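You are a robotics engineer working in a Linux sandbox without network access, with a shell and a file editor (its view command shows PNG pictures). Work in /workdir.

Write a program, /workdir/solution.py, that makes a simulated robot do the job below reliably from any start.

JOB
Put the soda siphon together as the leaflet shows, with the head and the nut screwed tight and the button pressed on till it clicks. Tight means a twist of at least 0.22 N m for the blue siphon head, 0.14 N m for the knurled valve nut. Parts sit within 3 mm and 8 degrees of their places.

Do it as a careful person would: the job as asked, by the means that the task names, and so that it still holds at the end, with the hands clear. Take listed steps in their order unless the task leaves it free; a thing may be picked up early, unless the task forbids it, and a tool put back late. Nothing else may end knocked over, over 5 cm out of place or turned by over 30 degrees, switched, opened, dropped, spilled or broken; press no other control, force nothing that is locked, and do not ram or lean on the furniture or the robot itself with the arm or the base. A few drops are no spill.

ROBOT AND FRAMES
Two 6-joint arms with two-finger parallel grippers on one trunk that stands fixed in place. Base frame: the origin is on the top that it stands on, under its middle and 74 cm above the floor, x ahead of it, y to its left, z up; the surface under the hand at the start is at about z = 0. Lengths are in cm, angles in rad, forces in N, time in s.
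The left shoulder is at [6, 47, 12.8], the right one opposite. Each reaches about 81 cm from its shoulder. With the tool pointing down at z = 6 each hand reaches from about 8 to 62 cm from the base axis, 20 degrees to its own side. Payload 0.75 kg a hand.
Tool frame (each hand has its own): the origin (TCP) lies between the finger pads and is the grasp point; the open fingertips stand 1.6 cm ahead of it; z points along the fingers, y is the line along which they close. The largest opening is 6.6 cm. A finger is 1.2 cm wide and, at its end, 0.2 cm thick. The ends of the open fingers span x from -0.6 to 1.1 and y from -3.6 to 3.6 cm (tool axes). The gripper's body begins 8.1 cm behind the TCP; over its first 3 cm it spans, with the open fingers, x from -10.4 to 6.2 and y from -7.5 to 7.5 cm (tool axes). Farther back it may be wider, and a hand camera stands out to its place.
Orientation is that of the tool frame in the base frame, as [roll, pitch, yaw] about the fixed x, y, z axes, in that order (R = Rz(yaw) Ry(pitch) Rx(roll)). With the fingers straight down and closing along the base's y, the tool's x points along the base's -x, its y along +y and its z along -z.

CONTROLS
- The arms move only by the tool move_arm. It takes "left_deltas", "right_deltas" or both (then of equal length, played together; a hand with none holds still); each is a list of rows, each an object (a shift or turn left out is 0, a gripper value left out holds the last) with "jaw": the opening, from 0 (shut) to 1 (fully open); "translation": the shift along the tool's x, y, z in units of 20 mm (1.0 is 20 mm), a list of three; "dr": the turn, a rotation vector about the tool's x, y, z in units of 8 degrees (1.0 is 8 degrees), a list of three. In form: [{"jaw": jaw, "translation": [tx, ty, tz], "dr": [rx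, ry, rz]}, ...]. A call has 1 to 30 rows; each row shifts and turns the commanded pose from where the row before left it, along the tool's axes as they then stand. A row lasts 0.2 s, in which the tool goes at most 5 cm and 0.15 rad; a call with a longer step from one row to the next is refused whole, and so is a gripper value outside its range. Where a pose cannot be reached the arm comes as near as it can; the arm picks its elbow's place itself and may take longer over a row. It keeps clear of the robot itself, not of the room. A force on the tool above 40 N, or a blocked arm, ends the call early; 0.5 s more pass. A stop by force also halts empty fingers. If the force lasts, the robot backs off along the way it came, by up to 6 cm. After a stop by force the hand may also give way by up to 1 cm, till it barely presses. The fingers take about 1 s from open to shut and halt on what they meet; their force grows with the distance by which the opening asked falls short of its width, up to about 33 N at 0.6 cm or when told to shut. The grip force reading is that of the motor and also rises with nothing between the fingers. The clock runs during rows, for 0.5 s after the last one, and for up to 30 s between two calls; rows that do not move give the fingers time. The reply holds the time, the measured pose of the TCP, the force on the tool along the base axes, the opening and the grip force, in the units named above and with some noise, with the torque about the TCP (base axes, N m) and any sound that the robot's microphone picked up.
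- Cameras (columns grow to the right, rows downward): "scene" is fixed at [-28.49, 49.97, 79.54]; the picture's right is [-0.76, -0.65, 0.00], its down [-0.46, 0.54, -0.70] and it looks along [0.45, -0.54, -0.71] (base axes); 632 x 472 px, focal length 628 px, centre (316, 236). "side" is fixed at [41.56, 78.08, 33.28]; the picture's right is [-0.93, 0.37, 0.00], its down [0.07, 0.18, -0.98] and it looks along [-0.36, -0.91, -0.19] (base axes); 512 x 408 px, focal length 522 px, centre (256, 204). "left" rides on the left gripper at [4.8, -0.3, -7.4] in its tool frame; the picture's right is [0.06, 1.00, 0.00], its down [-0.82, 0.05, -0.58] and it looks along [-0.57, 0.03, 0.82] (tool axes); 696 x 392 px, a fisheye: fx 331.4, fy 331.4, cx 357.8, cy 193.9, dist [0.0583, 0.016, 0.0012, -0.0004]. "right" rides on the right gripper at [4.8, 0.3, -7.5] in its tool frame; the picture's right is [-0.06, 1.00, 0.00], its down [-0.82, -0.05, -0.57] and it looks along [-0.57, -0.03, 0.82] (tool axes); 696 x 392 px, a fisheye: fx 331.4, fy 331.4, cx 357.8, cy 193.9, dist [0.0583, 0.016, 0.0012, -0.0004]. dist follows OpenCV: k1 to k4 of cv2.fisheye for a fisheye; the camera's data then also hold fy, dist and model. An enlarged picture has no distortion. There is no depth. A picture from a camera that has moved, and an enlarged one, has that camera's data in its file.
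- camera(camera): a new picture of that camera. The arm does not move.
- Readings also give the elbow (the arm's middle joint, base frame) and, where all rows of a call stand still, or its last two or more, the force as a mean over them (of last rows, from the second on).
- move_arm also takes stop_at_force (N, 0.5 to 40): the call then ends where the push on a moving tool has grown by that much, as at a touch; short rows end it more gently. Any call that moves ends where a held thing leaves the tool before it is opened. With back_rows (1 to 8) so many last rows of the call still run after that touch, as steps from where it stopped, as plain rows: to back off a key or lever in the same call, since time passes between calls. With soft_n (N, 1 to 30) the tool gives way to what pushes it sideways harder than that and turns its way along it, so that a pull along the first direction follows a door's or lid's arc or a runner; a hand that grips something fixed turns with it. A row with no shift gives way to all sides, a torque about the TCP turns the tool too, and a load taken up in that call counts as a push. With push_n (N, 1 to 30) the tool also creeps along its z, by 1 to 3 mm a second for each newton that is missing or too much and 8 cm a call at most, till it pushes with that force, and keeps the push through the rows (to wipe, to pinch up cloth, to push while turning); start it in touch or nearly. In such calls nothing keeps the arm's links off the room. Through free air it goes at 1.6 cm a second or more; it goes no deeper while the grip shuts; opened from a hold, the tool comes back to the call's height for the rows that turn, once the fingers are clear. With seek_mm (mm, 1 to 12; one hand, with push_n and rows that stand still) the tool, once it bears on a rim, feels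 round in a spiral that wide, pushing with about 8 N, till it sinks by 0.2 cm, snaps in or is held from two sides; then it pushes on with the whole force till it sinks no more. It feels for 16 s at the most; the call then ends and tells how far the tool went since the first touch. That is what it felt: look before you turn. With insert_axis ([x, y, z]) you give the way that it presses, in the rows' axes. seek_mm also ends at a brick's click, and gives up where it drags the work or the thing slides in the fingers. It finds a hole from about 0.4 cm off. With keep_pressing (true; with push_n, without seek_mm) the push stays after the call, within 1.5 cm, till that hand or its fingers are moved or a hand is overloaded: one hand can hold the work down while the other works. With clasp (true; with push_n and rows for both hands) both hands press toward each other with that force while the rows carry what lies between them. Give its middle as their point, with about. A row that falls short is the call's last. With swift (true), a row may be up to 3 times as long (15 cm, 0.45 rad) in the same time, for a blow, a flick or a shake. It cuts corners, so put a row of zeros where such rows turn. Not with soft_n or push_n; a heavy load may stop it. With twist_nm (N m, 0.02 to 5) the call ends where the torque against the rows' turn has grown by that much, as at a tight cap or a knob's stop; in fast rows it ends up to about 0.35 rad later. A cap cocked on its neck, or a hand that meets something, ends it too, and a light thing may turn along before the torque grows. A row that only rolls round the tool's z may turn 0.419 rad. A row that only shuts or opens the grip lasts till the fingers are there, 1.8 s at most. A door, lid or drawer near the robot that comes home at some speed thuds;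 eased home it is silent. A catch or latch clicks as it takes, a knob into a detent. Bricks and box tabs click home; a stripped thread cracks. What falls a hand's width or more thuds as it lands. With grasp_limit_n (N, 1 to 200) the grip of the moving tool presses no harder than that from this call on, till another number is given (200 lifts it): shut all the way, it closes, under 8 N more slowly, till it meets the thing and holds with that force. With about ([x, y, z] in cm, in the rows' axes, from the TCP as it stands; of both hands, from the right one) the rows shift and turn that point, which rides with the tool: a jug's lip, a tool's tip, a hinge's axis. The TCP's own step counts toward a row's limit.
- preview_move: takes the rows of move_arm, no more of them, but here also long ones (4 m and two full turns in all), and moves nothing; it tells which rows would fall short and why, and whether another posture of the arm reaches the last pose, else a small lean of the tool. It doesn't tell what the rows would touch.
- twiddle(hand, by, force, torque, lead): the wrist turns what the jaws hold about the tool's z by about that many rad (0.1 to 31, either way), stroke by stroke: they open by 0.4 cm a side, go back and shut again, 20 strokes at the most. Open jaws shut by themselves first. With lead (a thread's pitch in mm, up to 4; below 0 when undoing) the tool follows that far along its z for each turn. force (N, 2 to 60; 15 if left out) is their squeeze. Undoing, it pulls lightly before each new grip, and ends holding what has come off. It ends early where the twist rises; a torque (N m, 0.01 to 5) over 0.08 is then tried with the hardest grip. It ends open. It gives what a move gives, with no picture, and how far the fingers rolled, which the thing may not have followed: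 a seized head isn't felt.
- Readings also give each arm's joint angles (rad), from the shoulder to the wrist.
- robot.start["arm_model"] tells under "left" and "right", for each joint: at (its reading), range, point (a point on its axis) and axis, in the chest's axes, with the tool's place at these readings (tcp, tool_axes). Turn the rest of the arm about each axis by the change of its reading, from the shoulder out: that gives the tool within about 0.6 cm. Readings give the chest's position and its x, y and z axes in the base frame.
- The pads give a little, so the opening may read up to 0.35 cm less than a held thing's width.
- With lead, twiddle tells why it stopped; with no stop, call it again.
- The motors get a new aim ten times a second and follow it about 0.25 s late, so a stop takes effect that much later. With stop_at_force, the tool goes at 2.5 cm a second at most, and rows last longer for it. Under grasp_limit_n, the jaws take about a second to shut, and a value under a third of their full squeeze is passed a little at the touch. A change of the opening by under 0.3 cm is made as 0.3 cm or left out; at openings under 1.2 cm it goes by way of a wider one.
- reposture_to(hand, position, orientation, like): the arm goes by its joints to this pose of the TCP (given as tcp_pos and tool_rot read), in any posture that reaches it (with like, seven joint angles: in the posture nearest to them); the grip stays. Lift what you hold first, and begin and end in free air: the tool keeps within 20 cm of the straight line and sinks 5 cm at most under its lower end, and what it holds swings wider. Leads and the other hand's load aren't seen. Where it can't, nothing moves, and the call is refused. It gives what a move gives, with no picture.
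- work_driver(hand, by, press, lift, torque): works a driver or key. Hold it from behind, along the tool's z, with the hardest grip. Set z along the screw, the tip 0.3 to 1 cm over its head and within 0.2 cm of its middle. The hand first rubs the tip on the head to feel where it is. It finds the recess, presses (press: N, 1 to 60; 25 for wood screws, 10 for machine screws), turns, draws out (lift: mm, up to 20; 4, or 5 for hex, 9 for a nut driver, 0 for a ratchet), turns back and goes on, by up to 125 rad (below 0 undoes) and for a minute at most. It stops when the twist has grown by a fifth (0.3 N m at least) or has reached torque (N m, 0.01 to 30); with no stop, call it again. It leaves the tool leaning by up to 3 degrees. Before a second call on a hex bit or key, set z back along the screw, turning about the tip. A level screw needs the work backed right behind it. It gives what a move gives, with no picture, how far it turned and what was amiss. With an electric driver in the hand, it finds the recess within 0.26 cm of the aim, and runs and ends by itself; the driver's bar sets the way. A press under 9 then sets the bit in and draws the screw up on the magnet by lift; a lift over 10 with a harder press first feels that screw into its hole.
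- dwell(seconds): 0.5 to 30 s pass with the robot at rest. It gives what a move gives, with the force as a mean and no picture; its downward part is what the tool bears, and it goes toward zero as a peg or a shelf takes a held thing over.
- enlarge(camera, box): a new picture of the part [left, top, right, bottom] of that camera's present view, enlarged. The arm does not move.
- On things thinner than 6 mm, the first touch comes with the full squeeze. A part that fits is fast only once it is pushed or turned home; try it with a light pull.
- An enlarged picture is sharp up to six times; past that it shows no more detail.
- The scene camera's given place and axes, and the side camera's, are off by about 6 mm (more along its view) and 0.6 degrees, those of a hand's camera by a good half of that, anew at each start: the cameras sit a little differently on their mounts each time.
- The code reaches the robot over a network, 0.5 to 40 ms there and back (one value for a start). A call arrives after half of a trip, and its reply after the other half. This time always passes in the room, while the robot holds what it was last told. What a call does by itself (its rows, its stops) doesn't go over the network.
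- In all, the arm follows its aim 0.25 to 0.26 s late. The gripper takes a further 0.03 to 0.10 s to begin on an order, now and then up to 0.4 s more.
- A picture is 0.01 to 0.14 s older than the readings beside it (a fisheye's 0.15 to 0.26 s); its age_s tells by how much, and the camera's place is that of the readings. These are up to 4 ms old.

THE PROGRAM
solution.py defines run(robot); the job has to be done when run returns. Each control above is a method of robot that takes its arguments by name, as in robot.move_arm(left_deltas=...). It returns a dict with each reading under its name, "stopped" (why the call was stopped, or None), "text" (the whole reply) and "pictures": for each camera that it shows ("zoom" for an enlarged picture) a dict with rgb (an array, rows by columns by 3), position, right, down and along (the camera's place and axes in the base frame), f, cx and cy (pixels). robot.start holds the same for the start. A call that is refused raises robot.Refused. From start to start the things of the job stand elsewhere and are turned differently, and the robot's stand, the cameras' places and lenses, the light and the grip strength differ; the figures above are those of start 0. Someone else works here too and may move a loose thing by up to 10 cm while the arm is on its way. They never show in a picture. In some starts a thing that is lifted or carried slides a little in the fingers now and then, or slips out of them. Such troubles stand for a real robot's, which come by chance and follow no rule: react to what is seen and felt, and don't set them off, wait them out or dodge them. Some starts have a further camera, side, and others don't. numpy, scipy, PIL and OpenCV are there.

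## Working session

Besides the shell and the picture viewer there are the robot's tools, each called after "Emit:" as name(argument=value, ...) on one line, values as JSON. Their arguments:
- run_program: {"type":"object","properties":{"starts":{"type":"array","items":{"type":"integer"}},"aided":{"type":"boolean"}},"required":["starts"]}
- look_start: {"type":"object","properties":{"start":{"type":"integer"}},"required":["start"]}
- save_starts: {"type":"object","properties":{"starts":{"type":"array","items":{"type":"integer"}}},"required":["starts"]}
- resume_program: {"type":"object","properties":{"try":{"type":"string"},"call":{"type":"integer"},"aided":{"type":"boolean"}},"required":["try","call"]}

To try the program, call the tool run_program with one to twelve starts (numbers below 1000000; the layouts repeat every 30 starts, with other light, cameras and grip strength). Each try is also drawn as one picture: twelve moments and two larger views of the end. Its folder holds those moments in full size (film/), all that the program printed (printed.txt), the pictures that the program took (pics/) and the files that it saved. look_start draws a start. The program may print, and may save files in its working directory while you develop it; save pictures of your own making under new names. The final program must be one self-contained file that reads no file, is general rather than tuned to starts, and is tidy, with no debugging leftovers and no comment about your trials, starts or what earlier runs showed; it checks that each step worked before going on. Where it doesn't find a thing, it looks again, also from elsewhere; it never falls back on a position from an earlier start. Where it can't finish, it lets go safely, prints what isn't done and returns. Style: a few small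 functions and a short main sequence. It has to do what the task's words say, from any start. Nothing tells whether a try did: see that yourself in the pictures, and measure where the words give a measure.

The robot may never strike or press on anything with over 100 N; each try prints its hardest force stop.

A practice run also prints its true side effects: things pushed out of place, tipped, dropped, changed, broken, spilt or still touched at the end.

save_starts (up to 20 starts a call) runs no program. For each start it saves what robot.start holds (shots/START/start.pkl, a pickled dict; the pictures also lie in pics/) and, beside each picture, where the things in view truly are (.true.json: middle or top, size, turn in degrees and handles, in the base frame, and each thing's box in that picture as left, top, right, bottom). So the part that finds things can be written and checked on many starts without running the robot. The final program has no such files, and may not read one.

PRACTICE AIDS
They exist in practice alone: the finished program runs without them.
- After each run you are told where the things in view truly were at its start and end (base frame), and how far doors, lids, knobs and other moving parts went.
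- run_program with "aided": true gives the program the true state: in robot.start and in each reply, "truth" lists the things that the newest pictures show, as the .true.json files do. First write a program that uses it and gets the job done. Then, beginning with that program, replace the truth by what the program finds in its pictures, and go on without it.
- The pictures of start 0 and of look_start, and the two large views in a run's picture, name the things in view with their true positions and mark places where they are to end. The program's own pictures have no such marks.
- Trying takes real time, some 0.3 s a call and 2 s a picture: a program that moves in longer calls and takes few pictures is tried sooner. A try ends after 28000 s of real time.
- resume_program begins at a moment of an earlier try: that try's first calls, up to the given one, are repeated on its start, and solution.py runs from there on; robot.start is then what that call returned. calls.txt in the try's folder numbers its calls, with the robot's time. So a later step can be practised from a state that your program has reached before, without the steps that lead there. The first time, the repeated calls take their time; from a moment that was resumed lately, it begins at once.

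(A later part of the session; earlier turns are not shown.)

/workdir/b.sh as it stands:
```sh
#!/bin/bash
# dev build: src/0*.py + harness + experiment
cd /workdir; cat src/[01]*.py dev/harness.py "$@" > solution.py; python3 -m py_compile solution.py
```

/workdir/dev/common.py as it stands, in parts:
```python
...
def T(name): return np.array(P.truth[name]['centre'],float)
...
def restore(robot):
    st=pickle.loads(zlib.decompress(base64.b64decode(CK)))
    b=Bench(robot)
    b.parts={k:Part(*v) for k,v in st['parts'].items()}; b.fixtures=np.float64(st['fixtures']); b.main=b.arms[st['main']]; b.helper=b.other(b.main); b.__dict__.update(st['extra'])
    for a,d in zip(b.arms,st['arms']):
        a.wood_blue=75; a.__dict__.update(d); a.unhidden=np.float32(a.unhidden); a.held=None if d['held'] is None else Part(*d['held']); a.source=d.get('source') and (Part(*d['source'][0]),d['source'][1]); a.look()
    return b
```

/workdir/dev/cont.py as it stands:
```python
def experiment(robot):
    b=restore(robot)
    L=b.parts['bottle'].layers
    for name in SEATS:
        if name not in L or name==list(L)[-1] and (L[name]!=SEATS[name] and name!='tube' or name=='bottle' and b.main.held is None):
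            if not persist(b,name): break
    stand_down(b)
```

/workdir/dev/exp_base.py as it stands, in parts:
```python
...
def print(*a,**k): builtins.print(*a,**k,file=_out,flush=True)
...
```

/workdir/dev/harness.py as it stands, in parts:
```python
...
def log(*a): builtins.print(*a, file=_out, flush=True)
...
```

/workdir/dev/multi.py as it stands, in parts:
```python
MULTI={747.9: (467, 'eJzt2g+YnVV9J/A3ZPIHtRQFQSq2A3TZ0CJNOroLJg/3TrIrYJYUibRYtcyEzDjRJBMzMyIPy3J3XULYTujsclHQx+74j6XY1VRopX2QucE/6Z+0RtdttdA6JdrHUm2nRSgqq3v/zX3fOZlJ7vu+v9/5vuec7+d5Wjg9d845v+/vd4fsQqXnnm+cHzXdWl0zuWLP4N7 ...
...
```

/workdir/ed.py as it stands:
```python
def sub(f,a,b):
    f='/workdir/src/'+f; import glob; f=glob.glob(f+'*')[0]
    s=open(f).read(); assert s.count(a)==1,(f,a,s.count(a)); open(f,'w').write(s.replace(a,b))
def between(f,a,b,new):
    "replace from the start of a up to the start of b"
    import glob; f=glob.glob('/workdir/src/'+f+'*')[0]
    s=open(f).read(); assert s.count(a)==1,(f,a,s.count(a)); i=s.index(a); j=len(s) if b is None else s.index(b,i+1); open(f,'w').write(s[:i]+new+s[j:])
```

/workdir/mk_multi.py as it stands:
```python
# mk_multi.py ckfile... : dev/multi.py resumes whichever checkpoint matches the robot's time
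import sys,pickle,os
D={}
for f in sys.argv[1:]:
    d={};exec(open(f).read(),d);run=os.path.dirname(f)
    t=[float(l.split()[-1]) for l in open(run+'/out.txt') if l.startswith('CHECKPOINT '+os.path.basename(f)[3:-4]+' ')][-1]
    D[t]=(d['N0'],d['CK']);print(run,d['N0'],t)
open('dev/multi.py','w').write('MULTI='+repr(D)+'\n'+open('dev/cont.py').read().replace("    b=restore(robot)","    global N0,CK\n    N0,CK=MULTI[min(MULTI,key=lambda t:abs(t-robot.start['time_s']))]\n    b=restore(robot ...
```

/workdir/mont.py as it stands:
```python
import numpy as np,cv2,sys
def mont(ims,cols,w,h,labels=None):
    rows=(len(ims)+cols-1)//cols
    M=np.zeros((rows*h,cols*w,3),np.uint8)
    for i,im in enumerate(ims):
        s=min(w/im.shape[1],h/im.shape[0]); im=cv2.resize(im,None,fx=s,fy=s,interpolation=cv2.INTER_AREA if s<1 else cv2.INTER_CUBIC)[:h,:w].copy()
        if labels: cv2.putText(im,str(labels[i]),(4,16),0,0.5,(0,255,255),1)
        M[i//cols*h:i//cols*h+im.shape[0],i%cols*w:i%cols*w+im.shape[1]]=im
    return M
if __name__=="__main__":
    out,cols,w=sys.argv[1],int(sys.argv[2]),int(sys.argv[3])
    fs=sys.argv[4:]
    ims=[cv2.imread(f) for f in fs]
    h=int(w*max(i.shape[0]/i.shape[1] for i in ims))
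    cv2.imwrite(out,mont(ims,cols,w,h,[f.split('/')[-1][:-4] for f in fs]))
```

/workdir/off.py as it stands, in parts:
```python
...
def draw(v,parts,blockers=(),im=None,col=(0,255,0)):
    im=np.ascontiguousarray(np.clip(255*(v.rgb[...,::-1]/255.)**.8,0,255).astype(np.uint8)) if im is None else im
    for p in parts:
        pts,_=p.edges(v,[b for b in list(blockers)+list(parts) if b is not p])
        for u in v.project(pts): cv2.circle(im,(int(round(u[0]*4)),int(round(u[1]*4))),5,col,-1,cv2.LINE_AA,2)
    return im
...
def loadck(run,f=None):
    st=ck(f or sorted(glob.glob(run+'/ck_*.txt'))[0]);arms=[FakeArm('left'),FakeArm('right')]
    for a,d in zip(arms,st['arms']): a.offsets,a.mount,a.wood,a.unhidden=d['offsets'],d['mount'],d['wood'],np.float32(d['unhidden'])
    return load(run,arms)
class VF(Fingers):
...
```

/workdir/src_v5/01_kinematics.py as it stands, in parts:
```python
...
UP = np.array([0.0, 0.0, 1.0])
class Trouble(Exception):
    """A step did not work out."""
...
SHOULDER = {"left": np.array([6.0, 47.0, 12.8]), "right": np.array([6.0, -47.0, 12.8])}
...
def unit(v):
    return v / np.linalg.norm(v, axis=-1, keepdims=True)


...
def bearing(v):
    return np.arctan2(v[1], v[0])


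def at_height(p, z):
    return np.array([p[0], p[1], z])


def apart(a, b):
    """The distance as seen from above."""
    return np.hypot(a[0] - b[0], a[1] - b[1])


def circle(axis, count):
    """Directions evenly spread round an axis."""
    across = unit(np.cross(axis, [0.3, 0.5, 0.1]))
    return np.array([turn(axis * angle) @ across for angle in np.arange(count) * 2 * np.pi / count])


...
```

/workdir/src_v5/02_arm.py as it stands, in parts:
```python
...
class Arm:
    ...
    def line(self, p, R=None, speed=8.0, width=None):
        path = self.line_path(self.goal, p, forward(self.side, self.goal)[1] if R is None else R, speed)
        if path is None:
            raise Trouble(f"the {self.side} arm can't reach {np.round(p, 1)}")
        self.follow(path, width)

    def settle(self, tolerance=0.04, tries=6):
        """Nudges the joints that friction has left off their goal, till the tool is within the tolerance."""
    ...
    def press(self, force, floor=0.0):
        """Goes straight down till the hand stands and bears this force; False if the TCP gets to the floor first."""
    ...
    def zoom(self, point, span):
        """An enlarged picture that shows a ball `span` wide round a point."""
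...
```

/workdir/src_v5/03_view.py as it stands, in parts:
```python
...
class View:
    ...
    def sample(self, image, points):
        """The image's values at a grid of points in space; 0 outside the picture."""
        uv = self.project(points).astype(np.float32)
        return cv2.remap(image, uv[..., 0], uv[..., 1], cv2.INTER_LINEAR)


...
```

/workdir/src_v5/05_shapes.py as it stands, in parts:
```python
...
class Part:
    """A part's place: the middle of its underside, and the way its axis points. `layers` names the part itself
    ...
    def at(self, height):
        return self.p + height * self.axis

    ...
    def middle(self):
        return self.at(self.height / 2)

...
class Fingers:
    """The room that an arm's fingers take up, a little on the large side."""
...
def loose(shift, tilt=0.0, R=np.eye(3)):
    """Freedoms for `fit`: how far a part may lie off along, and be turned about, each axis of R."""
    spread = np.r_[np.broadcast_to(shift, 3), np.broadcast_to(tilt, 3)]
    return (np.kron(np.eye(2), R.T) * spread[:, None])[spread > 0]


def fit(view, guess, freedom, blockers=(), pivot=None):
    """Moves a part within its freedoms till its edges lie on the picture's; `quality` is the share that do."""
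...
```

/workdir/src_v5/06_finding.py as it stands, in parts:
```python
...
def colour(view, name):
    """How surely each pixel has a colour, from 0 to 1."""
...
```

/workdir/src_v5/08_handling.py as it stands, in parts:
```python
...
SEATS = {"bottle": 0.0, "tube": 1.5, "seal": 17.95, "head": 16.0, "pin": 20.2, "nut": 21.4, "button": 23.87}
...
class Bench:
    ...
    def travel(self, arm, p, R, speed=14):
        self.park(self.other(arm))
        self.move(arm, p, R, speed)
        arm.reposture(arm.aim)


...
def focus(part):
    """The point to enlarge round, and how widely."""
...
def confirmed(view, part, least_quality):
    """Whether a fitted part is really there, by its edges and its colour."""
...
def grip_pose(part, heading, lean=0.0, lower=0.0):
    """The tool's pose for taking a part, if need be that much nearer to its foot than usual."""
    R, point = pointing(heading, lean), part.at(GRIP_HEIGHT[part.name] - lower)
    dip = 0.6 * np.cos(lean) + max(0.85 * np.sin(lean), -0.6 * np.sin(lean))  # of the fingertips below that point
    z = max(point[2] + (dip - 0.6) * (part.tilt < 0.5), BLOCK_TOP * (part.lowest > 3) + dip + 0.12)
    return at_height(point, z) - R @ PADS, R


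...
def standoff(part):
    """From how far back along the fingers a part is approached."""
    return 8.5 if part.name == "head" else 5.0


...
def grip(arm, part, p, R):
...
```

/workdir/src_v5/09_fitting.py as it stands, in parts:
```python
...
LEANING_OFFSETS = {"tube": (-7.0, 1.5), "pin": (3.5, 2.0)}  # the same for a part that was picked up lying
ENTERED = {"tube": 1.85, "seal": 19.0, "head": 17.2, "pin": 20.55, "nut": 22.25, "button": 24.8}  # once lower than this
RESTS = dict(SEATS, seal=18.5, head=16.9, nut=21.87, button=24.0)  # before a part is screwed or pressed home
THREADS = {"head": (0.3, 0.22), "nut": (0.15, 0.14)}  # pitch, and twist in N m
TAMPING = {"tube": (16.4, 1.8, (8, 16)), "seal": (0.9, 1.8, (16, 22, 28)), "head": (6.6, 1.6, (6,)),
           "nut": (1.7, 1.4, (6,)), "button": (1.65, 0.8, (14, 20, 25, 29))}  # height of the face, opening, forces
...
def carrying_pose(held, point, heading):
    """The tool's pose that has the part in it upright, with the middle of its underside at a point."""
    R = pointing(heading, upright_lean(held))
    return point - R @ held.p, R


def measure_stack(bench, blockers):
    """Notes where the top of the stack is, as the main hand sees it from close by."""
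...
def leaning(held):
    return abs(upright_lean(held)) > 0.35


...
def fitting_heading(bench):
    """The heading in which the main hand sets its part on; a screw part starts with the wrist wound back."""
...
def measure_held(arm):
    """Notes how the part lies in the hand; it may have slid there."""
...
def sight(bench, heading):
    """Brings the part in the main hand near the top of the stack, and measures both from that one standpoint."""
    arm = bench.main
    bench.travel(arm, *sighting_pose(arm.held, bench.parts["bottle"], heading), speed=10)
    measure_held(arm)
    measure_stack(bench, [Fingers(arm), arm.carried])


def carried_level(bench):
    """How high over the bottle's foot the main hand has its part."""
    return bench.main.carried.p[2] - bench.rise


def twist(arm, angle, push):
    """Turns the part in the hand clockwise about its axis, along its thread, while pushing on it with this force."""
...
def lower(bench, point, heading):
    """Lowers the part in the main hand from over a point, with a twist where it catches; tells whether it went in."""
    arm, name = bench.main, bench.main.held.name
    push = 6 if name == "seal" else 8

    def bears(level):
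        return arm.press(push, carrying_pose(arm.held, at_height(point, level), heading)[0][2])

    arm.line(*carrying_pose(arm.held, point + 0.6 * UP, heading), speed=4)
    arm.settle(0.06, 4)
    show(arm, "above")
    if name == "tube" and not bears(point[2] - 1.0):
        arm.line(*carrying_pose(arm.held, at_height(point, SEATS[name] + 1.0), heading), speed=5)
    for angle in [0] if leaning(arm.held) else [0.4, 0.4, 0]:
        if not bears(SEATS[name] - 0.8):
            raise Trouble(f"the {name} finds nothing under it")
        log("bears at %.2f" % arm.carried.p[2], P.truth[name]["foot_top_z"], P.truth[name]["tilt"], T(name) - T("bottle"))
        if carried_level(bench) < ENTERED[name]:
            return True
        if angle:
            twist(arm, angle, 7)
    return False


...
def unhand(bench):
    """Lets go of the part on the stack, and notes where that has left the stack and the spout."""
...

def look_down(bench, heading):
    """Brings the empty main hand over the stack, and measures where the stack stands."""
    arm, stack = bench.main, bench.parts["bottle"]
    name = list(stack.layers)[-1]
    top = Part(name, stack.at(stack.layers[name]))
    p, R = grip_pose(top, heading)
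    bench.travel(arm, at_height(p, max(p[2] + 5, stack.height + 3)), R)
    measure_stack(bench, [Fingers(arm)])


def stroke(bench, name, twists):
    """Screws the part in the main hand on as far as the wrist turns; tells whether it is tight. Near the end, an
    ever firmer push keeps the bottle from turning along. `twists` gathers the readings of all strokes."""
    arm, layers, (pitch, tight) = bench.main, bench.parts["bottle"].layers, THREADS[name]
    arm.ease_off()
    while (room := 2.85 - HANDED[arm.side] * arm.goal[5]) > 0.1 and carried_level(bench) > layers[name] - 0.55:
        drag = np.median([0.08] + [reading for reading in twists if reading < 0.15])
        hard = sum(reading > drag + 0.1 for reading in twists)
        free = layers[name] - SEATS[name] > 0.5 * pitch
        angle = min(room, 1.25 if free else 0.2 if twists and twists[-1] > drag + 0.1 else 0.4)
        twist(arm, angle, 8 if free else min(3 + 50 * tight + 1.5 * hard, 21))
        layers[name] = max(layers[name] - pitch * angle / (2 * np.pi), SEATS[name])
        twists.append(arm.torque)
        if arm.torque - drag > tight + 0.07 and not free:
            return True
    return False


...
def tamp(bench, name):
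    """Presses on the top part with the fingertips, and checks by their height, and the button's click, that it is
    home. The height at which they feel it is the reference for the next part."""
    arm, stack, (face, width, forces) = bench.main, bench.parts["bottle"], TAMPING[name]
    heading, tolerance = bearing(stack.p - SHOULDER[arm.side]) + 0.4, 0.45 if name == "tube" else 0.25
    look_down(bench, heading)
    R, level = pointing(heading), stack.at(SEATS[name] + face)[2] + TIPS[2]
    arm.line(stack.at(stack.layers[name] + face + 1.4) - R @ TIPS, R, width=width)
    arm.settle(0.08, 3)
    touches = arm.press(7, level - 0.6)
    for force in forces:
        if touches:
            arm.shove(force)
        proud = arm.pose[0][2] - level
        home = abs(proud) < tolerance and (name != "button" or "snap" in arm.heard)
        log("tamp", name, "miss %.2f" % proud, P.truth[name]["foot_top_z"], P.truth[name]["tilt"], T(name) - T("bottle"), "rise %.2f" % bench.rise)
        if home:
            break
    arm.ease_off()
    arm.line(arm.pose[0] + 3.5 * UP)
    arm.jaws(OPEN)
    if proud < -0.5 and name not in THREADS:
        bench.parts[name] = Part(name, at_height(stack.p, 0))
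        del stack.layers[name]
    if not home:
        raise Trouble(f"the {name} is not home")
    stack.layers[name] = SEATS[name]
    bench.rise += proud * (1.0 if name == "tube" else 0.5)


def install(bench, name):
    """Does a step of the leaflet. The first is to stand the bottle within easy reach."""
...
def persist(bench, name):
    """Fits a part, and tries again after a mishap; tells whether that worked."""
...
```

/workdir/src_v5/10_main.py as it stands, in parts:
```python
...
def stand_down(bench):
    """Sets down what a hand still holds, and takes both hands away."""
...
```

```bash
cd /workdir && cat > dev/seal1.py <<'EOF'
OFF=np.array([0.0,0.0,0.0]); PUSH=12
def experiment(robot):
    global N0,CK
    N0,CK=MULTI[min(MULTI,key=lambda t:abs(t-robot.start['time_s']))]
    bench=restore(robot); arm,stack=bench.main,bench.parts['bottle']
    heading=fitting_heading(bench); sight(bench,heading); point=stack.top+OFF
    def st(tag): log(tag,'level %.2f'%carried_level(bench),P.truth['seal']['foot_top_z'],P.truth['seal']['tilt'],T('seal')-T('bottle'),'bottle',T('bottle'),P.truth['bottle']['tilt'],'tube',T('tube')[2],'o',arm.opening)
    arm.line(*carrying_pose(arm.held, point + 0.6 * UP, heading), speed=4); arm.settle(0.06,4); st('above')
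    arm.press(6, carrying_pose(arm.held, at_height(point, 17.2), heading)[0][2]); st('bears')
    for k in range(4):
        twist(arm,0.4,PUSH); st('twist')
        if carried_level(bench)<18.2: break
    measure_held(arm); st('measured')
    stack.layers['seal']=carried_level(bench); unhand(bench)
    log('released',P.truth['seal']['foot_top_z'],P.truth['seal']['tilt'])
    tamp(bench,'seal')
    look_down(bench, heading)
EOF
python3 mk_multi.py runs/044_start113/ck_seal_held.txt runs/044_start118/ck_seal_held.txt && ./b.sh dev/common.py dev/multi.py dev/seal1.py
```

```text
runs/044_start113 170 294.0
runs/044_start118 200 344.0
```

Emit:
resume_program(try="runs/044_start113", call=170, aided=true)

```text
start 113: the program ran to its end; ended at 348 s after 43 calls; force stops 0; side effects: none; picture: runs/045_start113/film.png
truly, at the start (base frame, cm): steel siphon bottle middle [20.8, -16.0, 8.8], turned -142.0 degrees; dip tube middle [21.0, 32.2, 9.2], turned -90.0 degrees; red neck seal middle [31.8, 20.5, 0.5], turned 54.0 degrees; brass valve pin middle [21.0, 25.8, 6.4], turned -90.0 degrees; blue siphon head middle [2.1, -31.5, 1.6], turned -117.0 degrees; knurled valve nut middle [22.3, 3.0, 0.9], turned -141.0 degrees; red thumb button middle [11.4, -6.1, 0.8], turned 163.0 degrees
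truly, at the end (base frame, cm): steel siphon bottle middle [5.8, 16.7, 8.8], turned 176.0 degrees; dip tube middle [5.9, 16.7, 10.3], turned -159.0 degrees; red neck seal middle [5.9, 16.7, 18.6], turned 67.0 degrees; brass valve pin middle [21.0, 25.8, 6.4], turned -90.0 degrees; blue siphon head middle [2.1, -31.5, 1.6], turned -117.0 degrees; knurled valve nut middle [22.3, 3.0, 0.9], turned -141.0 degrees; red thumb button middle [11.4, -6.1, 0.8], turned 163.0 degrees; leaflet middle [46.8, 12.4, 13.3], turned -89.0 degrees
```

```bash
cd /workdir; cut -c1-220 runs/045_start113/out.txt
```

```text
held seal 6 [-0.02  0.01  1.66] [ 0.01 -0.   -1.  ] was [-0.05  0.    1.8 ] [ 0. -0. -1.] 0.93 0.93 terr [ 0.62  0.07 -0.01] tilt 0
stack 7 [ 6.56 16.61 -0.01] [-0.02  0.04 -0.01] 0.53 terr [ 0.66  0.11 -0.06] tilt 0 [('tube', 1.5, 1.5, 0)] 179.0
above level 19.64 [19.7, 20.6] 1 [ 0.1 -0.1 11.4] bottle [ 5.9 16.5  8.8] 0 tube 10.3 o 2.32
[13] press 6 z 20.94 e [ 0.01 -0.09 -0.11] push -2 F [1.3, -2.2, 6.8]
[14] press 6 z 20.69 e [-0.01 -0.06  0.02] push 1 F [-0.2, -13.9, 6.7]
[15] press 6 z 20.64 e [ 0.04 -0.02  0.23] push 5 F [0.4, -13.1, 8.3]
bears level 18.96 [19.0, 19.9] 1 [ 0.1  0.  10.7] bottle [ 5.9 16.5  8.8] 0 tube 10.3 o 2.32
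[16] twist 0.40 [ 6.49 16.79 18.72] j5 0.00 tilt 0.5 push 12 F [-2.1, -7.8, 11.7] M 0.04 lag 0.02 o 2.86
twist level 18.70 [18.8, 19.7] 1 [ 0.   0.2 10.4] bottle [ 5.9 16.5  8.8] 0 tube 10.3 o 2.86
[17] twist 0.40 [ 6.39 16.89 18.55] j5 -0.39 tilt 0.7 push 12 F [-1.0, -8.4, 15.4] M 0.17 lag 0.11 o 2.86
twist level 18.53 [18.6, 19.5] 1 [ 0.1  0.1 10.3] bottle [ 5.8 16.7  8.8] 0 tube 10.3 o 2.86
[18] twist 0.40 [ 6.37 16.88 18.46] j5 -0.78 tilt 0.6 push 12 F [-0.1, -6.4, 16.9] M 0.08 lag 0.14 o 2.86
twist level 18.44 [18.5, 19.4] 1 [ 0.1  0.  10.2] bottle [ 5.8 16.7  8.8] 0 tube 10.3 o 2.86
[19] twist 0.40 [ 6.3  16.89 18.26] j5 -1.18 tilt 0.6 push 12 F [-1.8, -11.3, 20.0] M 0.12 lag 0.12 o 2.86
twist level 18.24 [18.3, 19.2] 1 [ 0.1  0.  10. ] bottle [ 5.8 16.7  8.8] 0 tube 10.3 o 2.86
held seal 20 [-0.01  0.15  1.72] [ 0.01 -0.   -1.  ] was [-0.02  0.01  1.66] [ 0.01 -0.   -1.  ] 0.78 0.78 terr [ 0.47  0.07 -0.15] tilt 1
measured level 18.18 [18.3, 19.2] 1 [ 0.1  0.  10. ] bottle [ 5.8 16.7  8.8] 0 tube 10.3 o 2.86
released [18.3, 19.2] 1
stack 26 [ 6.54 16.77 -0.03] [ 0.17  0.   -0.05] 0.55 terr [ 0.74  0.07 -0.08] tilt 0 [('seal', np.float64(18.18), 18.3, 1)] 176.0
[31] press 7 z 21.82 e [-0.08  0.01  0.02] push 1 F [1.5, -12.1, 6.1]
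[32] press 7 z 21.53 e [-0.06 -0.03  0.03] push 1 F [-1.2, -1.3, 7.3]
[33] press 7 z 21.16 e [-0.03 -0.01 -0.05] push -1 F [-0.4, -0.9, 6.9]
[34] press 7 z 20.84 e [ 0.02  0.01 -0.  ] push -0 F [-0.6, -2.4, 10.6]
[35] press 7 z 20.81 e [-0.   -0.06  0.29] push 6 F [-1.6, -3.8, 17.3]
[36] shove 16 p [ 6.64 16.6  20.71] F [-0.2, -11.8, 22.5]
[37] shove 16 p [ 6.64 16.64 20.69] F [0.5, -15.7, 24.6]
tamp seal miss 0.22 [18.1, 19.1] 1 [0.1 0.  9.8] rise 0.02
stack 43 [ 6.39 16.81  0.07] [-0.15  0.04  0.05] 0.6 terr [0.59 0.11 0.02] tilt 0 [('seal', 17.95, 18.1, 1)] 176.0
wall 70 s cpu 3 s
```

```bash
cd /workdir; cat off.py; cat t40.py | head -40
```

```text
# offline helpers
import glob,pickle,sys,time,json,os
for f in sorted(glob.glob('/workdir/src/[01]*.py')): exec(compile(open(f).read(),f,'exec'))
np.set_printoptions(precision=2,suppress=True,linewidth=200)
from mont import mont
class FakeArm(Arm):
    def __init__(s,side):
        s.heard="";s.wood_blue=75;s.side=side;s.offsets=np.zeros(6);s.mount=np.zeros(6);s.aim=s.goal=np.zeros(6);s.load=0;s.held=None;s.wall=57;s.way=np.zeros(6)
def load(run,arms=None):
    "all pictures of a run as Views (attribute n = call number)"
    log=pickle.load(open(run+'/log.pkl','rb'));arms=arms or [FakeArm('left'),FakeArm('right')];views=[];truth={};files=[f for f in sorted(glob.glob(run+'/pics/*.png'),key=lambda f:int(os.path.basename(f).split('_')[0])) if not os.path.basename(f).startswith('000_')]
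    files=files[len(files)-sum(n in('camera','enlarge') for n,_,_ in log):]
    for i,(name,k,r) in enumerate(log):
        if 'left_tcp_pos' in r:
            for a in arms: a.note(r)
        for t in r.get('truth') or []: truth[t['name'].split()[-1]]=t
        if name in('camera','enlarge'):
            c='zoom' if name=='enlarge' else k['camera'];p=dict(r['pictures'][c])
            f=files.pop(0);assert f.endswith(c+'.png'),(f,c)
            if 'rgb' not in p: p['rgb']=cv2.imread(f)[...,::-1].copy()
            arm={'left':arms[0],'right':arms[1]}.get(k['camera'])
            v=View(p,arm);v.n=k.get('n',i);v.file=f;v.cam=k['camera'];v.truth=dict(truth);v.opening=arm.opening if arm else None;views.append(v)
    return arms,views,truth
def draw(v,parts,blockers=(),im=None,col=(0,255,0)):
    im=np.ascontiguousarray(np.clip(255*(v.rgb[...,::-1]/255.)**.8,0,255).astype(np.uint8)) if im is None else im
    for p in parts:
        pts,_=p.edges(v,[b for b in list(blockers)+list(parts) if b is not p])
        for u in v.project(pts): cv2.circle(im,(int(round(u[0]*4)),int(round(u[1]*4))),5,col,-1,cv2.LINE_AA,2)
    return im
def calarms(f):
    d={};exec(open(f).read(),d);arms=[FakeArm('left'),FakeArm('right')]
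    for a,(o,m) in zip(arms,d['CAL']): a.offsets=np.array(o);a.mount=np.array(m)
    return arms
def loadcal(run):
    arms=[FakeArm('left'),FakeArm('right')]
    cal=eval([l for l in open(run+'/out.txt') if l.startswith('CAL')][0][4:])
    for a,(o,m) in zip(arms,cal): a.offsets=np.array(o);a.mount=np.array(m)
    return load(run,arms)
import base64,zlib
def ck(f):
    d={};exec(open(f).read(),d);return pickle.loads(zlib.decompress(base64.b64decode(d['CK'])))
def loadck(run,f=None):
    st=ck(f or sorted(glob.glob(run+'/ck_*.txt'))[0]);arms=[FakeArm('left'),FakeArm('right')]
    for a,d in zip(arms,st['arms']): a.offsets,a.mount,a.wood,a.unhidden=d['offsets'],d['mount'],d['wood'],np.float32(d['unhidden'])
    return load(run,arms)
class VF(Fingers):
    def __init__(s,v): (s.p,s.R),s.opening=v.tool,v.opening
def log(*a): print(*a,end=' ')
def bench_of(f):
    st=ck(f);b=Bench.__new__(Bench);b.arms=[FakeArm('left'),FakeArm('right')];b.slack=0;b.rise=0
    b.parts={k:Part(*v) for k,v in st['parts'].items()}; b.fixtures=np.float64(st['fixtures']); b.main=b.arms[st['main']]; b.helper=b.other(b.main); b.__dict__.update(st['extra'])
    for a,d in zip(b.arms,st['arms']): a.__dict__.update(d); a.held=None if d['held'] is None else Part(*d['held'])
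    return b
# offline planning with a dropped part: t39.py name mode first last
import sys
ARGS=sys.argv[1:]; sys.argv=['x']; __name__='x'
exec(open('t16.py').read())
def dropped(b,name,mode,rng):
    P0=b.parts[name]; o=b.balls(without=name)
    for _ in range(3000):
        d=about_z(rng.uniform(0,6.3))[:,0]; ax=about_z(rng.uniform(0,6.3))[:,0]
        if mode=='block': c=at_height(P0.p+d*rng.uniform(0,2),0)
        else: c=at_height(P0.p+d*rng.uniform(0,12 if name in IN_BLOCK else 7),0)
        if mode=='up': Q=Part(name,c)
        elif mode=='down': Q=Part(name,at_height(c,P0.height),-UP)
        else:
            tilt,z=LYING[name]; ax=about_z(rng.uniform(0,6.3))@about_y(tilt)@UP
            Q=Part(name,at_height(c-ax*P0.height/2,z+4*(mode=='block')),ax,spout=unit(np.cross(UP,ax)) if name=='head' else None)
        q=Q.balls()
        if mode=='block' or (np.linalg.norm(o[:,None,:3]-q[None,:,:3],axis=-1)-o[:,None,3]-q[None,:,3]).min()>-0.3: b.parts[name]=Q; return Q
target,mode=ARGS[:2]
WIDE=HAND_HALVES.copy(); NARROW=WIDE.copy(); NARROW[:5,1]-=2.2
for n in range(int(ARGS[2]),int(ARGS[3])+1):
    HAND_HALVES=WIDE; RNG=np.random.default_rng(n); b=make(n%30,RNG,0); S.clear(); t0=time.time()
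    try:
        bring(b,'bottle')
        for name in list(SEATS)[1:]:
            if name==target:
                if RNG.random()<.5: bring(b,name)
                HAND_HALVES=NARROW; S.clear(); Q=dropped(b,name,mode,RNG); S.append('drop(%.0f,%.0f)'%tuple(Q.middle[:2]))
            fetch(b,name)
            h=fitting_heading(b); route(b.main,*sighting_pose(b.main.held,b.parts['bottle'],h),b.balls(),10)
            b.main.held=None; b.parts['bottle'].layers[name]=SEATS[name]
            if name==target: break
    except Trouble as e: S.append('FAIL '+str(e))
    print(n,' '.join(s for s in S if s),'| %.0fs'%(time.time()-t0),flush=True)
```

```bash
cd /workdir && cat > t45.py <<'EOF'
exec(open('off.py').read())
import re
for run in sys.argv[1:]:
    if not glob.glob(run+'/ck_*.txt'): continue
    arms,views,truth=loadck(run); byn={v.n:v for v in views}
    L=open(run+'/out.txt').read().split('\n')
    for i,l in enumerate(L):
        m=re.match(r"stack (\d+) \[(.*?)\].*\[\('(seal|tube)', (?:np.float64\()?([\d.]+)\)?, ([\d.]+), (\d+)\)",l)
        if not m or int(m[1]) not in byn: continue
        v=byn[int(m[1])]
        if v.opening<6: continue
        p=np.array(m[2].split(),float); p[2]=0; level=float(m[4]) if m[3]=='seal' else 17.95
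        stack=Part('bottle',p,layers={'bottle':0,'tube':1.5}); t=time.time()
        seal=fit(v,Part('seal',stack.at(level)),loose([0.3,0.3,0.15],[0.25,0.25,0]),[VF(v),stack])
        inside=[seal.at(z)+0.7*r*circle(seal.axis,6) for r,z in seal.shape.corners if r>0]
        tint,shown=v.sample(np.dstack([colour(v,'red'),np.ones(v.rgb.shape[:2],np.float32)]),np.array(inside)).sum(axis=(0,1))
        print(run[5:],m[1],m[3],'true',m[5],m[6],'| q %.2f tilt %2.0f off %.2f z %.2f red %.2f'%(seal.quality,np.degrees(seal.tilt),apart(seal.middle,p),seal.middle[2]-.45,tint/shown),'%.1fs'%(time.time()-t),flush=True)
EOF
python3 t45.py runs/044_start113 runs/044_start118 runs/030_start* runs/031_start{81,95,96,97} 2>&1 | cut -c1-150
```

```text
044_start113 144 tube true 1.5 0 | q 0.55 tilt  5 off 0.38 z 17.92 red 0.00 0.4s
044_start113 191 seal true 17.9 34 | q 0.53 tilt  5 off 0.24 z 18.49 red 0.82 0.3s
044_start113 212 seal true 17.7 33 | q 0.67 tilt 29 off 0.37 z 18.44 red 0.83 0.4s
044_start113 232 seal true 17.7 32 | q 0.46 tilt 13 off 0.41 z 18.65 red 0.86 0.4s
044_start113 250 seal true 17.6 33 | q 0.45 tilt  4 off 0.42 z 18.60 red 0.92 0.4s
044_start113 271 seal true 17.6 33 | q 0.44 tilt  3 off 0.42 z 18.46 red 0.97 0.4s
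044_start118 150 tube true 1.5 0 | q 0.51 tilt 13 off 0.36 z 17.97 red 0.00 0.3s
044_start118 215 seal true 18.6 7 | q 0.93 tilt  6 off 0.18 z 18.46 red 0.78 0.3s
030_start100 125 tube true 1.5 0 | q 0.54 tilt 10 off 0.36 z 17.95 red 0.00 0.3s
030_start100 171 seal true 18.7 0 | q 0.94 tilt  1 off 0.05 z 18.45 red 0.78 0.3s
030_start83 157 tube true 1.5 0 | q 0.47 tilt  9 off 0.29 z 17.83 red 0.00 0.3s
030_start83 203 seal true 18.4 1 | q 0.95 tilt  1 off 0.01 z 18.29 red 0.78 0.3s
030_start84 129 tube true 1.5 0 | q 0.46 tilt 13 off 0.28 z 18.03 red 0.00 0.3s
030_start84 175 seal true 18.6 0 | q 0.92 tilt  1 off 0.04 z 18.59 red 0.78 0.3s
030_start85 127 tube true 1.5 0 | q 0.49 tilt  7 off 0.41 z 18.03 red 0.00 0.4s
030_start85 205 seal true 17.9 0 | q 0.93 tilt  3 off 0.04 z 17.65 red 0.72 0.3s
030_start87 129 tube true 1.5 0 | q 0.54 tilt  7 off 0.33 z 17.74 red 0.00 0.3s
030_start87 202 seal true 18.8 0 | q 0.97 tilt  1 off 0.09 z 18.62 red 0.78 0.3s
030_start88 153 tube true 1.5 0 | q 0.52 tilt  8 off 0.41 z 17.92 red 0.00 0.4s
030_start88 223 seal true 18.9 0 | q 0.95 tilt  1 off 0.03 z 18.60 red 0.78 0.3s
030_start89 131 tube true 1.5 0 | q 0.51 tilt  6 off 0.25 z 17.70 red 0.00 0.4s
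030_start89 179 seal true 18.6 0 | q 0.96 tilt  1 off 0.01 z 18.40 red 0.78 0.3s
030_start90 125 tube true 1.5 0 | q 0.64 tilt 12 off 0.26 z 17.75 red 0.00 0.3s
030_start90 198 seal true 18.6 1 | q 0.96 tilt  1 off 0.01 z 18.48 red 0.78 0.3s
030_start91 125 tube true 1.5 0 | q 0.56 tilt  8 off 0.26 z 17.78 red 0.00 0.3s
030_start91 179 seal true 18.6 1 | q 0.93 tilt  0 off 0.05 z 18.45 red 0.79 0.3s
030_start92 127 tube true 1.5 0 | q 0.60 tilt  6 off 0.30 z 17.74 red 0.00 0.3s
030_start92 200 seal true 18.6 1 | q 0.95 tilt  1 off 0.01 z 18.64 red 0.78 0.3s
030_start93 126 tube true 1.5 0 | q 0.55 tilt  7 off 0.21 z 17.64 red 0.00 0.3s
030_start93 179 seal true 18.5 1 | q 0.94 tilt  1 off 0.00 z 18.36 red 0.78 0.3s
031_start81 130 tube true 1.5 0 | q 0.45 tilt  8 off 0.44 z 18.10 red 0.00 0.4s
031_start81 221 seal true 18.9 0 | q 0.95 tilt  1 off 0.05 z 18.73 red 0.19 0.3s
031_start95 147 tube true 1.5 0 | q 0.45 tilt  9 off 0.40 z 18.22 red 0.00 0.4s
031_start95 214 seal true 18.9 1 | q 0.95 tilt  0 off 0.08 z 18.70 red 0.79 0.3s
031_start96 126 tube true 1.5 0 | q 0.48 tilt  9 off 0.33 z 17.90 red 0.00 0.4s
031_start96 203 seal true 18.3 176 | q 0.92 tilt  5 off 0.10 z 18.29 red 0.68 0.3s
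031_start97 230 tube true 1.5 0 | q 0.52 tilt  6 off 0.39 z 17.97 red 0.00 0.3s
031_start97 368 seal true 18.5 179 | q 0.94 tilt  1 off 0.18 z 18.36 red 0.78 0.3s
```

```bash
cd /workdir && cat > t46.py <<'EOF'
exec(open('off.py').read())
import re
out=[]
for run,n in (('044_start113',191),('044_start113',212),('044_start113',232),('044_start113',250),('044_start113',271),('044_start118',215),('031_start81',221),('030_start90',125)):
    run='runs/'+run; arms,views,truth=loadck(run); v={v.n:v for v in views}[n]
    m=re.search(r"stack %d \[(.*?)\]"%n,open(run+'/out.txt').read()); p=np.array(m[1].split(),float); p[2]=0
    stack=Part('bottle',p,layers={'bottle':0,'tube':1.5}); t=time.time()
    axes=[UP]+[unit(UP+0.6*w) for w in circle(UP,8)]
    fits=[fit(v,Part('seal',stack.at(18.65)+(0.2*a*[1,1,0]),a),loose([0.25,0.25,0.2],[0.15,0.15,0]),[VF(v),stack]) for a in axes]
    seal=max(fits,key=lambda s:s.quality)
    print(run[5:],n,[round(f.quality,2) for f in fits],'tilt %2.0f'%np.degrees(seal.tilt),seal.axis,seal.middle-p,'true',np.array(v.truth['seal']['centre'])-np.array(v.truth['bottle']['centre'])*[1,1,0],'%.1fs'%(time.time()-t),flush=True)
    out.append(cv2.resize(draw(v,[seal],[stack]),(380,380)))
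cv2.imwrite('v/m.png',np.vstack([np.hstack(out[:4]),np.hstack(out[4:])]))
EOF
python3 t46.py | sed 's/np.float64//g'
```

```text
044_start113 191 [(0.54), (0.95), (0.95), (0.49), (0.5), (0.47), (0.6), (0.6), (0.56)] tilt 34 [-0.53  0.19  0.83] [-0.26  0.02 18.9 ] true [-0.2  0.1 19.1] 1.6s
044_start113 212 [(0.52), (0.93), (0.93), (0.93), (0.49), (0.49), (0.6), (0.58), (0.51)] tilt 32 [-0.53  0.03  0.84] [-0.36 -0.05 18.89] true [-0.3  0.  19.1] 1.5s
044_start113 232 [(0.5), (0.89), (0.9), (0.91), (0.44), (0.45), (0.46), (0.58), (0.47)] tilt 32 [-0.52 -0.06  0.85] [-0.36 -0.1  18.86] true [-0.3  0.  19.1] 1.5s
044_start113 250 [(0.49), (0.92), (0.92), (0.92), (0.41), (0.43), (0.47), (0.52), (0.42)] tilt 32 [-0.52 -0.14  0.85] [-0.35 -0.13 18.8 ] true [-0.3 -0.1 19.1] 1.5s
044_start113 271 [(0.47), (0.44), (0.91), (0.91), (0.4), (0.43), (0.44), (0.53), (0.44)] tilt 33 [-0.48 -0.24  0.84] [-0.32 -0.2  18.75] true [-0.3 -0.1 19.1] 1.5s
044_start118 215 [(0.93), (0.58), (0.52), (0.93), (0.93), (0.95), (0.93), (0.55), (0.56)] tilt  6 [ 0.09 -0.06  0.99] [ 0.07 -0.17 18.89] true [ 0.  -0.1 19.3] 1.5s
031_start81 221 [(0.95), (0.66), (0.68), (0.95), (0.95), (0.89), (0.58), (0.55), (0.59)] tilt  1 [-0.01  0.02  1.  ] [ 0.02 -0.05 19.18] true [ 0.1 -0.1 19.4] 1.5s
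030_start90 125 [(0.6), (0.38), (0.47), (0.45), (0.55), (0.56), (0.51), (0.44), (0.5)] tilt  9 [ 0.08 -0.13  0.99] [-0.25  0.39 18.98] true [-6.8  8.6  0.5] 1.5s
```

View /workdir/v/m.png

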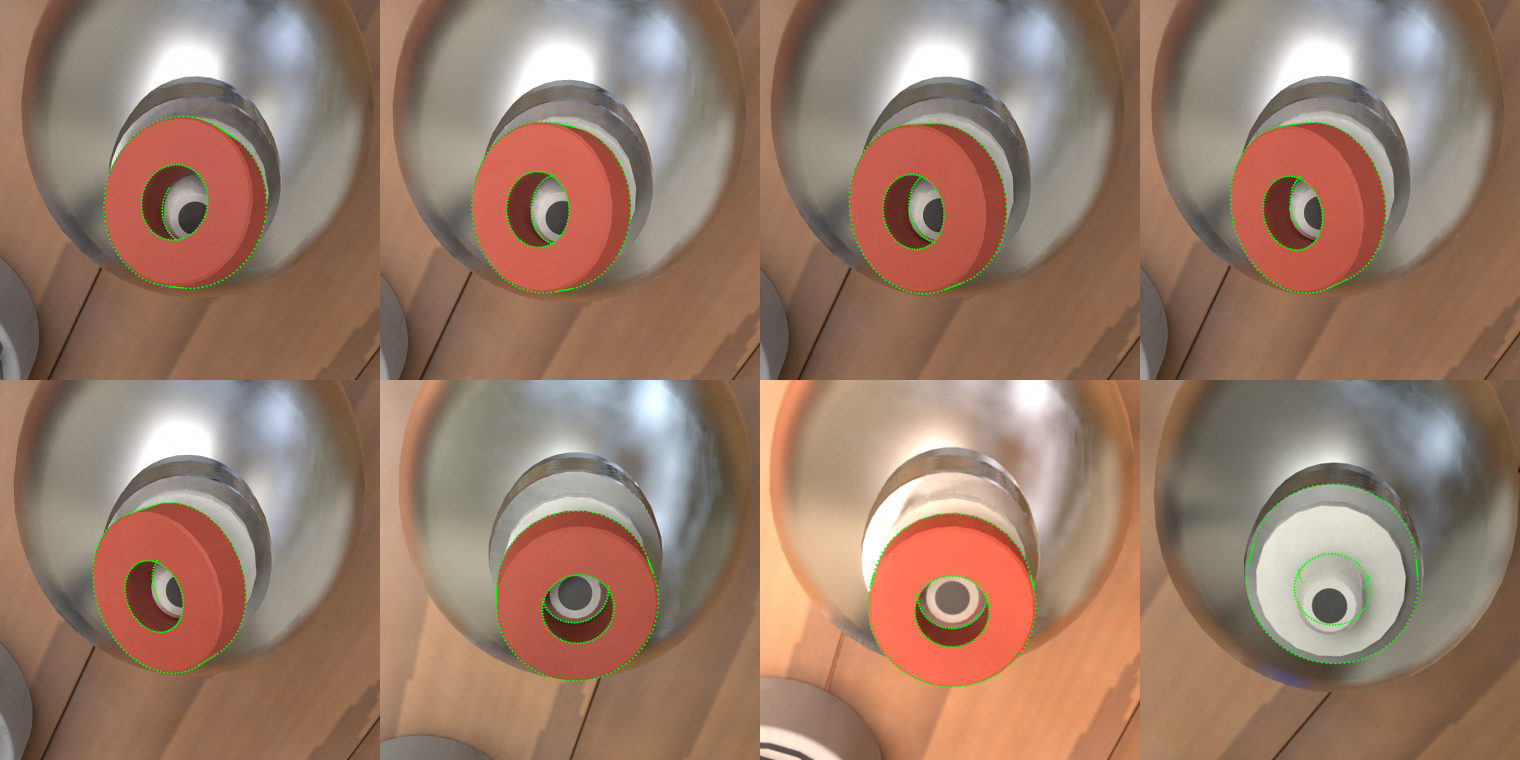

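```bash
cd /workdir && python3 - <<'EOF'
from ed import *
sub('09','"seal": 19.0, "head": 17.2','"seal": 18.5, "head": 17.2')
sub('09','(0.9, 1.8, (16, 22, 28))','(0.9, 1.8, (20, 25))')
sub('09','''    push = 6 if name == "seal" else 8
''','''    push, twists, twisting_push = (6, 5, 12) if name == "seal" else (8, 2, 7)
''')
sub('09','''    for angle in [0] if leaning(arm.held) else [0.4, 0.4, 0]:''','''    for angle in [0.4] * (0 if leaning(arm.held) else twists) + [0]:''')
sub('09','twist(arm, angle, 7)','twist(arm, angle, twisting_push)')
between('09','def look_down(','def stroke(','''def note_missing(bench, name):
    """Notes that a part is not on the stack after all, so that it is looked for."""
    stack = bench.parts["bottle"]
    bench.parts[name] = Part(name, at_height(stack.p, 0))
    del stack.layers[name]


def check_seal(bench):
    """Makes sure that the seal lies straight on the tube. A cocked one is taken off, to be set on anew."""
    arm, stack = bench.main, bench.parts["bottle"]
    view, under = arm.zoom(*focus(stack)), Part("tube", stack.at(SEATS["tube"]))
    guesses = [Part("seal", stack.at(stack.layers["seal"]))]
    guesses += [Part("seal", stack.at(RESTS["seal"]) + 0.1 * way, UP + 0.6 * way) for way in circle(UP, 8)]
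    seal = max((fit(view, guess, loose(0.25, [0.15, 0.15, 0]), [Fingers(arm), under]) for guess in guesses),
               key=lambda part: part.quality)
    log("check seal", P.n, round(seal.quality, 2), round(np.degrees(seal.tilt)), seal.p - stack.p, P.truth["seal"]["foot_top_z"], P.truth["seal"]["tilt"])
    if seal.quality < 0.75 and not confirmed(view, seal, 0.3):
        note_missing(bench, "seal")
        raise Trouble("the seal has come off")
    if seal.tilt > 0.25:
        outward = (seal.p - SHOULDER[arm.side]) * [1, 1, 0]
        p, R = grip_pose(seal, bearing(seal.axis * np.sign(seal.axis @ outward)))
        bench.travel(arm, p + standoff(seal) * UP, R)
        grip(arm, seal, p, R)
        del stack.layers["seal"]
        raise Trouble("the seal is cocked")


def look_down(bench, heading):
    """Brings the empty main hand over the stack, and measures where the stack stands."""
    arm, stack = bench.main, bench.parts["bottle"]
    name = list(stack.layers)[-1]
    top = Part(name, stack.at(stack.layers[name]))
    p, R = grip_pose(top, heading)
    bench.travel(arm, at_height(p, max(p[2] + 5, stack.height + 3)), R)
    measure_stack(bench, [Fingers(arm)])
    if name == "seal":
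        check_seal(bench)


''')
sub('09','''        bench.parts[name] = Part(name, at_height(stack.p, 0))
        del stack.layers[name]
    if not home:''','''        note_missing(bench, name)
    if not home:''')
sub('09','''    bench.rise += proud * (1.0 if name == "tube" else 0.5)
''','''    bench.rise += proud * (1.0 if name == "tube" else 0.5)
    if name == "seal":
        look_down(bench, heading)
''')
EOF
cat > dev/seal2.py <<'EOF'
_lower=lower; DONE=[]
def lower(bench, point, heading):
    arm=bench.main
    if arm.held.name!='seal' or DONE: return _lower(bench,point,heading)
    DONE.append(1)
    arm.line(*carrying_pose(arm.held, point + 0.6 * UP, heading), speed=4); arm.settle(0.06,4)
    arm.line(*carrying_pose(arm.held, point + OFF + 0.05 * UP, heading), speed=4); arm.settle(0.06,4)
    log('injected early release',P.truth['seal']['foot_top_z'],T('seal')-T('bottle'))
    return False
OFF=np.array([0.2,0.2,0])
def experiment(robot):
    global N0,CK
    N0,CK=MULTI[min(MULTI,key=lambda t:abs(t-robot.start['time_s']))]
    bench=restore(robot)
    persist(bench,'seal'); stand_down(bench)
EOF
./b.sh dev/common.py dev/multi.py dev/seal2.py; ls runs/043_start116 runs/043_start116/pics | head -60; cat runs/043_start116/printed.txt
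```

```text
runs/043_start116:
calls.txt
film
film.png
pics
printed.txt
solution.py

runs/043_start116/pics:
000_left.json
000_left.png
000_right.json
000_right.png
000_scene.json
000_scene.png
000_side.json
000_side.png
010_left.json
010_left.png
014_left.json
014_left.png
018_left.json
018_left.png
022_left.json
022_left.png
026_left.json
026_left.png
029_left.json
029_left.png
033_left.json
033_left.png
037_left.json
037_left.png
045_right.json
045_right.png
049_right.json
049_right.png
053_right.json
053_right.png
057_right.json
057_right.png
061_right.json
061_right.png
064_right.json
064_right.png
068_right.json
068_right.png
072_right.json
072_right.png
080_right.json
080_right.png
081_zoom.json
081_zoom.png
086_left.json
086_left.png
087_zoom.json
087_zoom.png
091_zoom.json
091_zoom.png
094_zoom.json
neither arm has room to move the head
neither arm has room to move the head
neither arm has room to move the head
neither arm has room to move the head
neither arm has room to move the head
neither arm has room to move the head
neither arm has room to move the head
neither arm has room to move the head
Not done: head, pin, nut, button
```

Emit:
resume_program(try="runs/044_start113", call=170, aided=true)

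```text
start 113: the program ran to its end; ended at 435 s after 92 calls; force stops 0; side effects: none; picture: runs/046_start113/film.png
truly, at the start (base frame, cm): steel siphon bottle middle [20.8, -16.0, 8.8], turned -142.0 degrees; dip tube middle [21.0, 32.2, 9.2], turned -90.0 degrees; red neck seal middle [31.8, 20.5, 0.5], turned 54.0 degrees; brass valve pin middle [21.0, 25.8, 6.4], turned -90.0 degrees; blue siphon head middle [2.1, -31.5, 1.6], turned -117.0 degrees; knurled valve nut middle [22.3, 3.0, 0.9], turned -141.0 degrees; red thumb button middle [11.4, -6.1, 0.8], turned 163.0 degrees
truly, at the end (base frame, cm): steel siphon bottle middle [5.9, 16.5, 8.8], turned 179.0 degrees; dip tube middle [5.9, 16.5, 10.3], turned -124.0 degrees; red neck seal middle [5.9, 16.6, 18.4], turned -157.0 degrees; brass valve pin middle [21.0, 25.8, 6.4], turned -90.0 degrees; blue siphon head middle [2.1, -31.5, 1.6], turned -117.0 degrees; knurled valve nut middle [22.3, 3.0, 0.9], turned -141.0 degrees; red thumb button middle [11.4, -6.1, 0.8], turned 163.0 degrees; leaflet middle [46.8, 12.4, 13.3], turned -89.0 degrees
the seal is cocked
```

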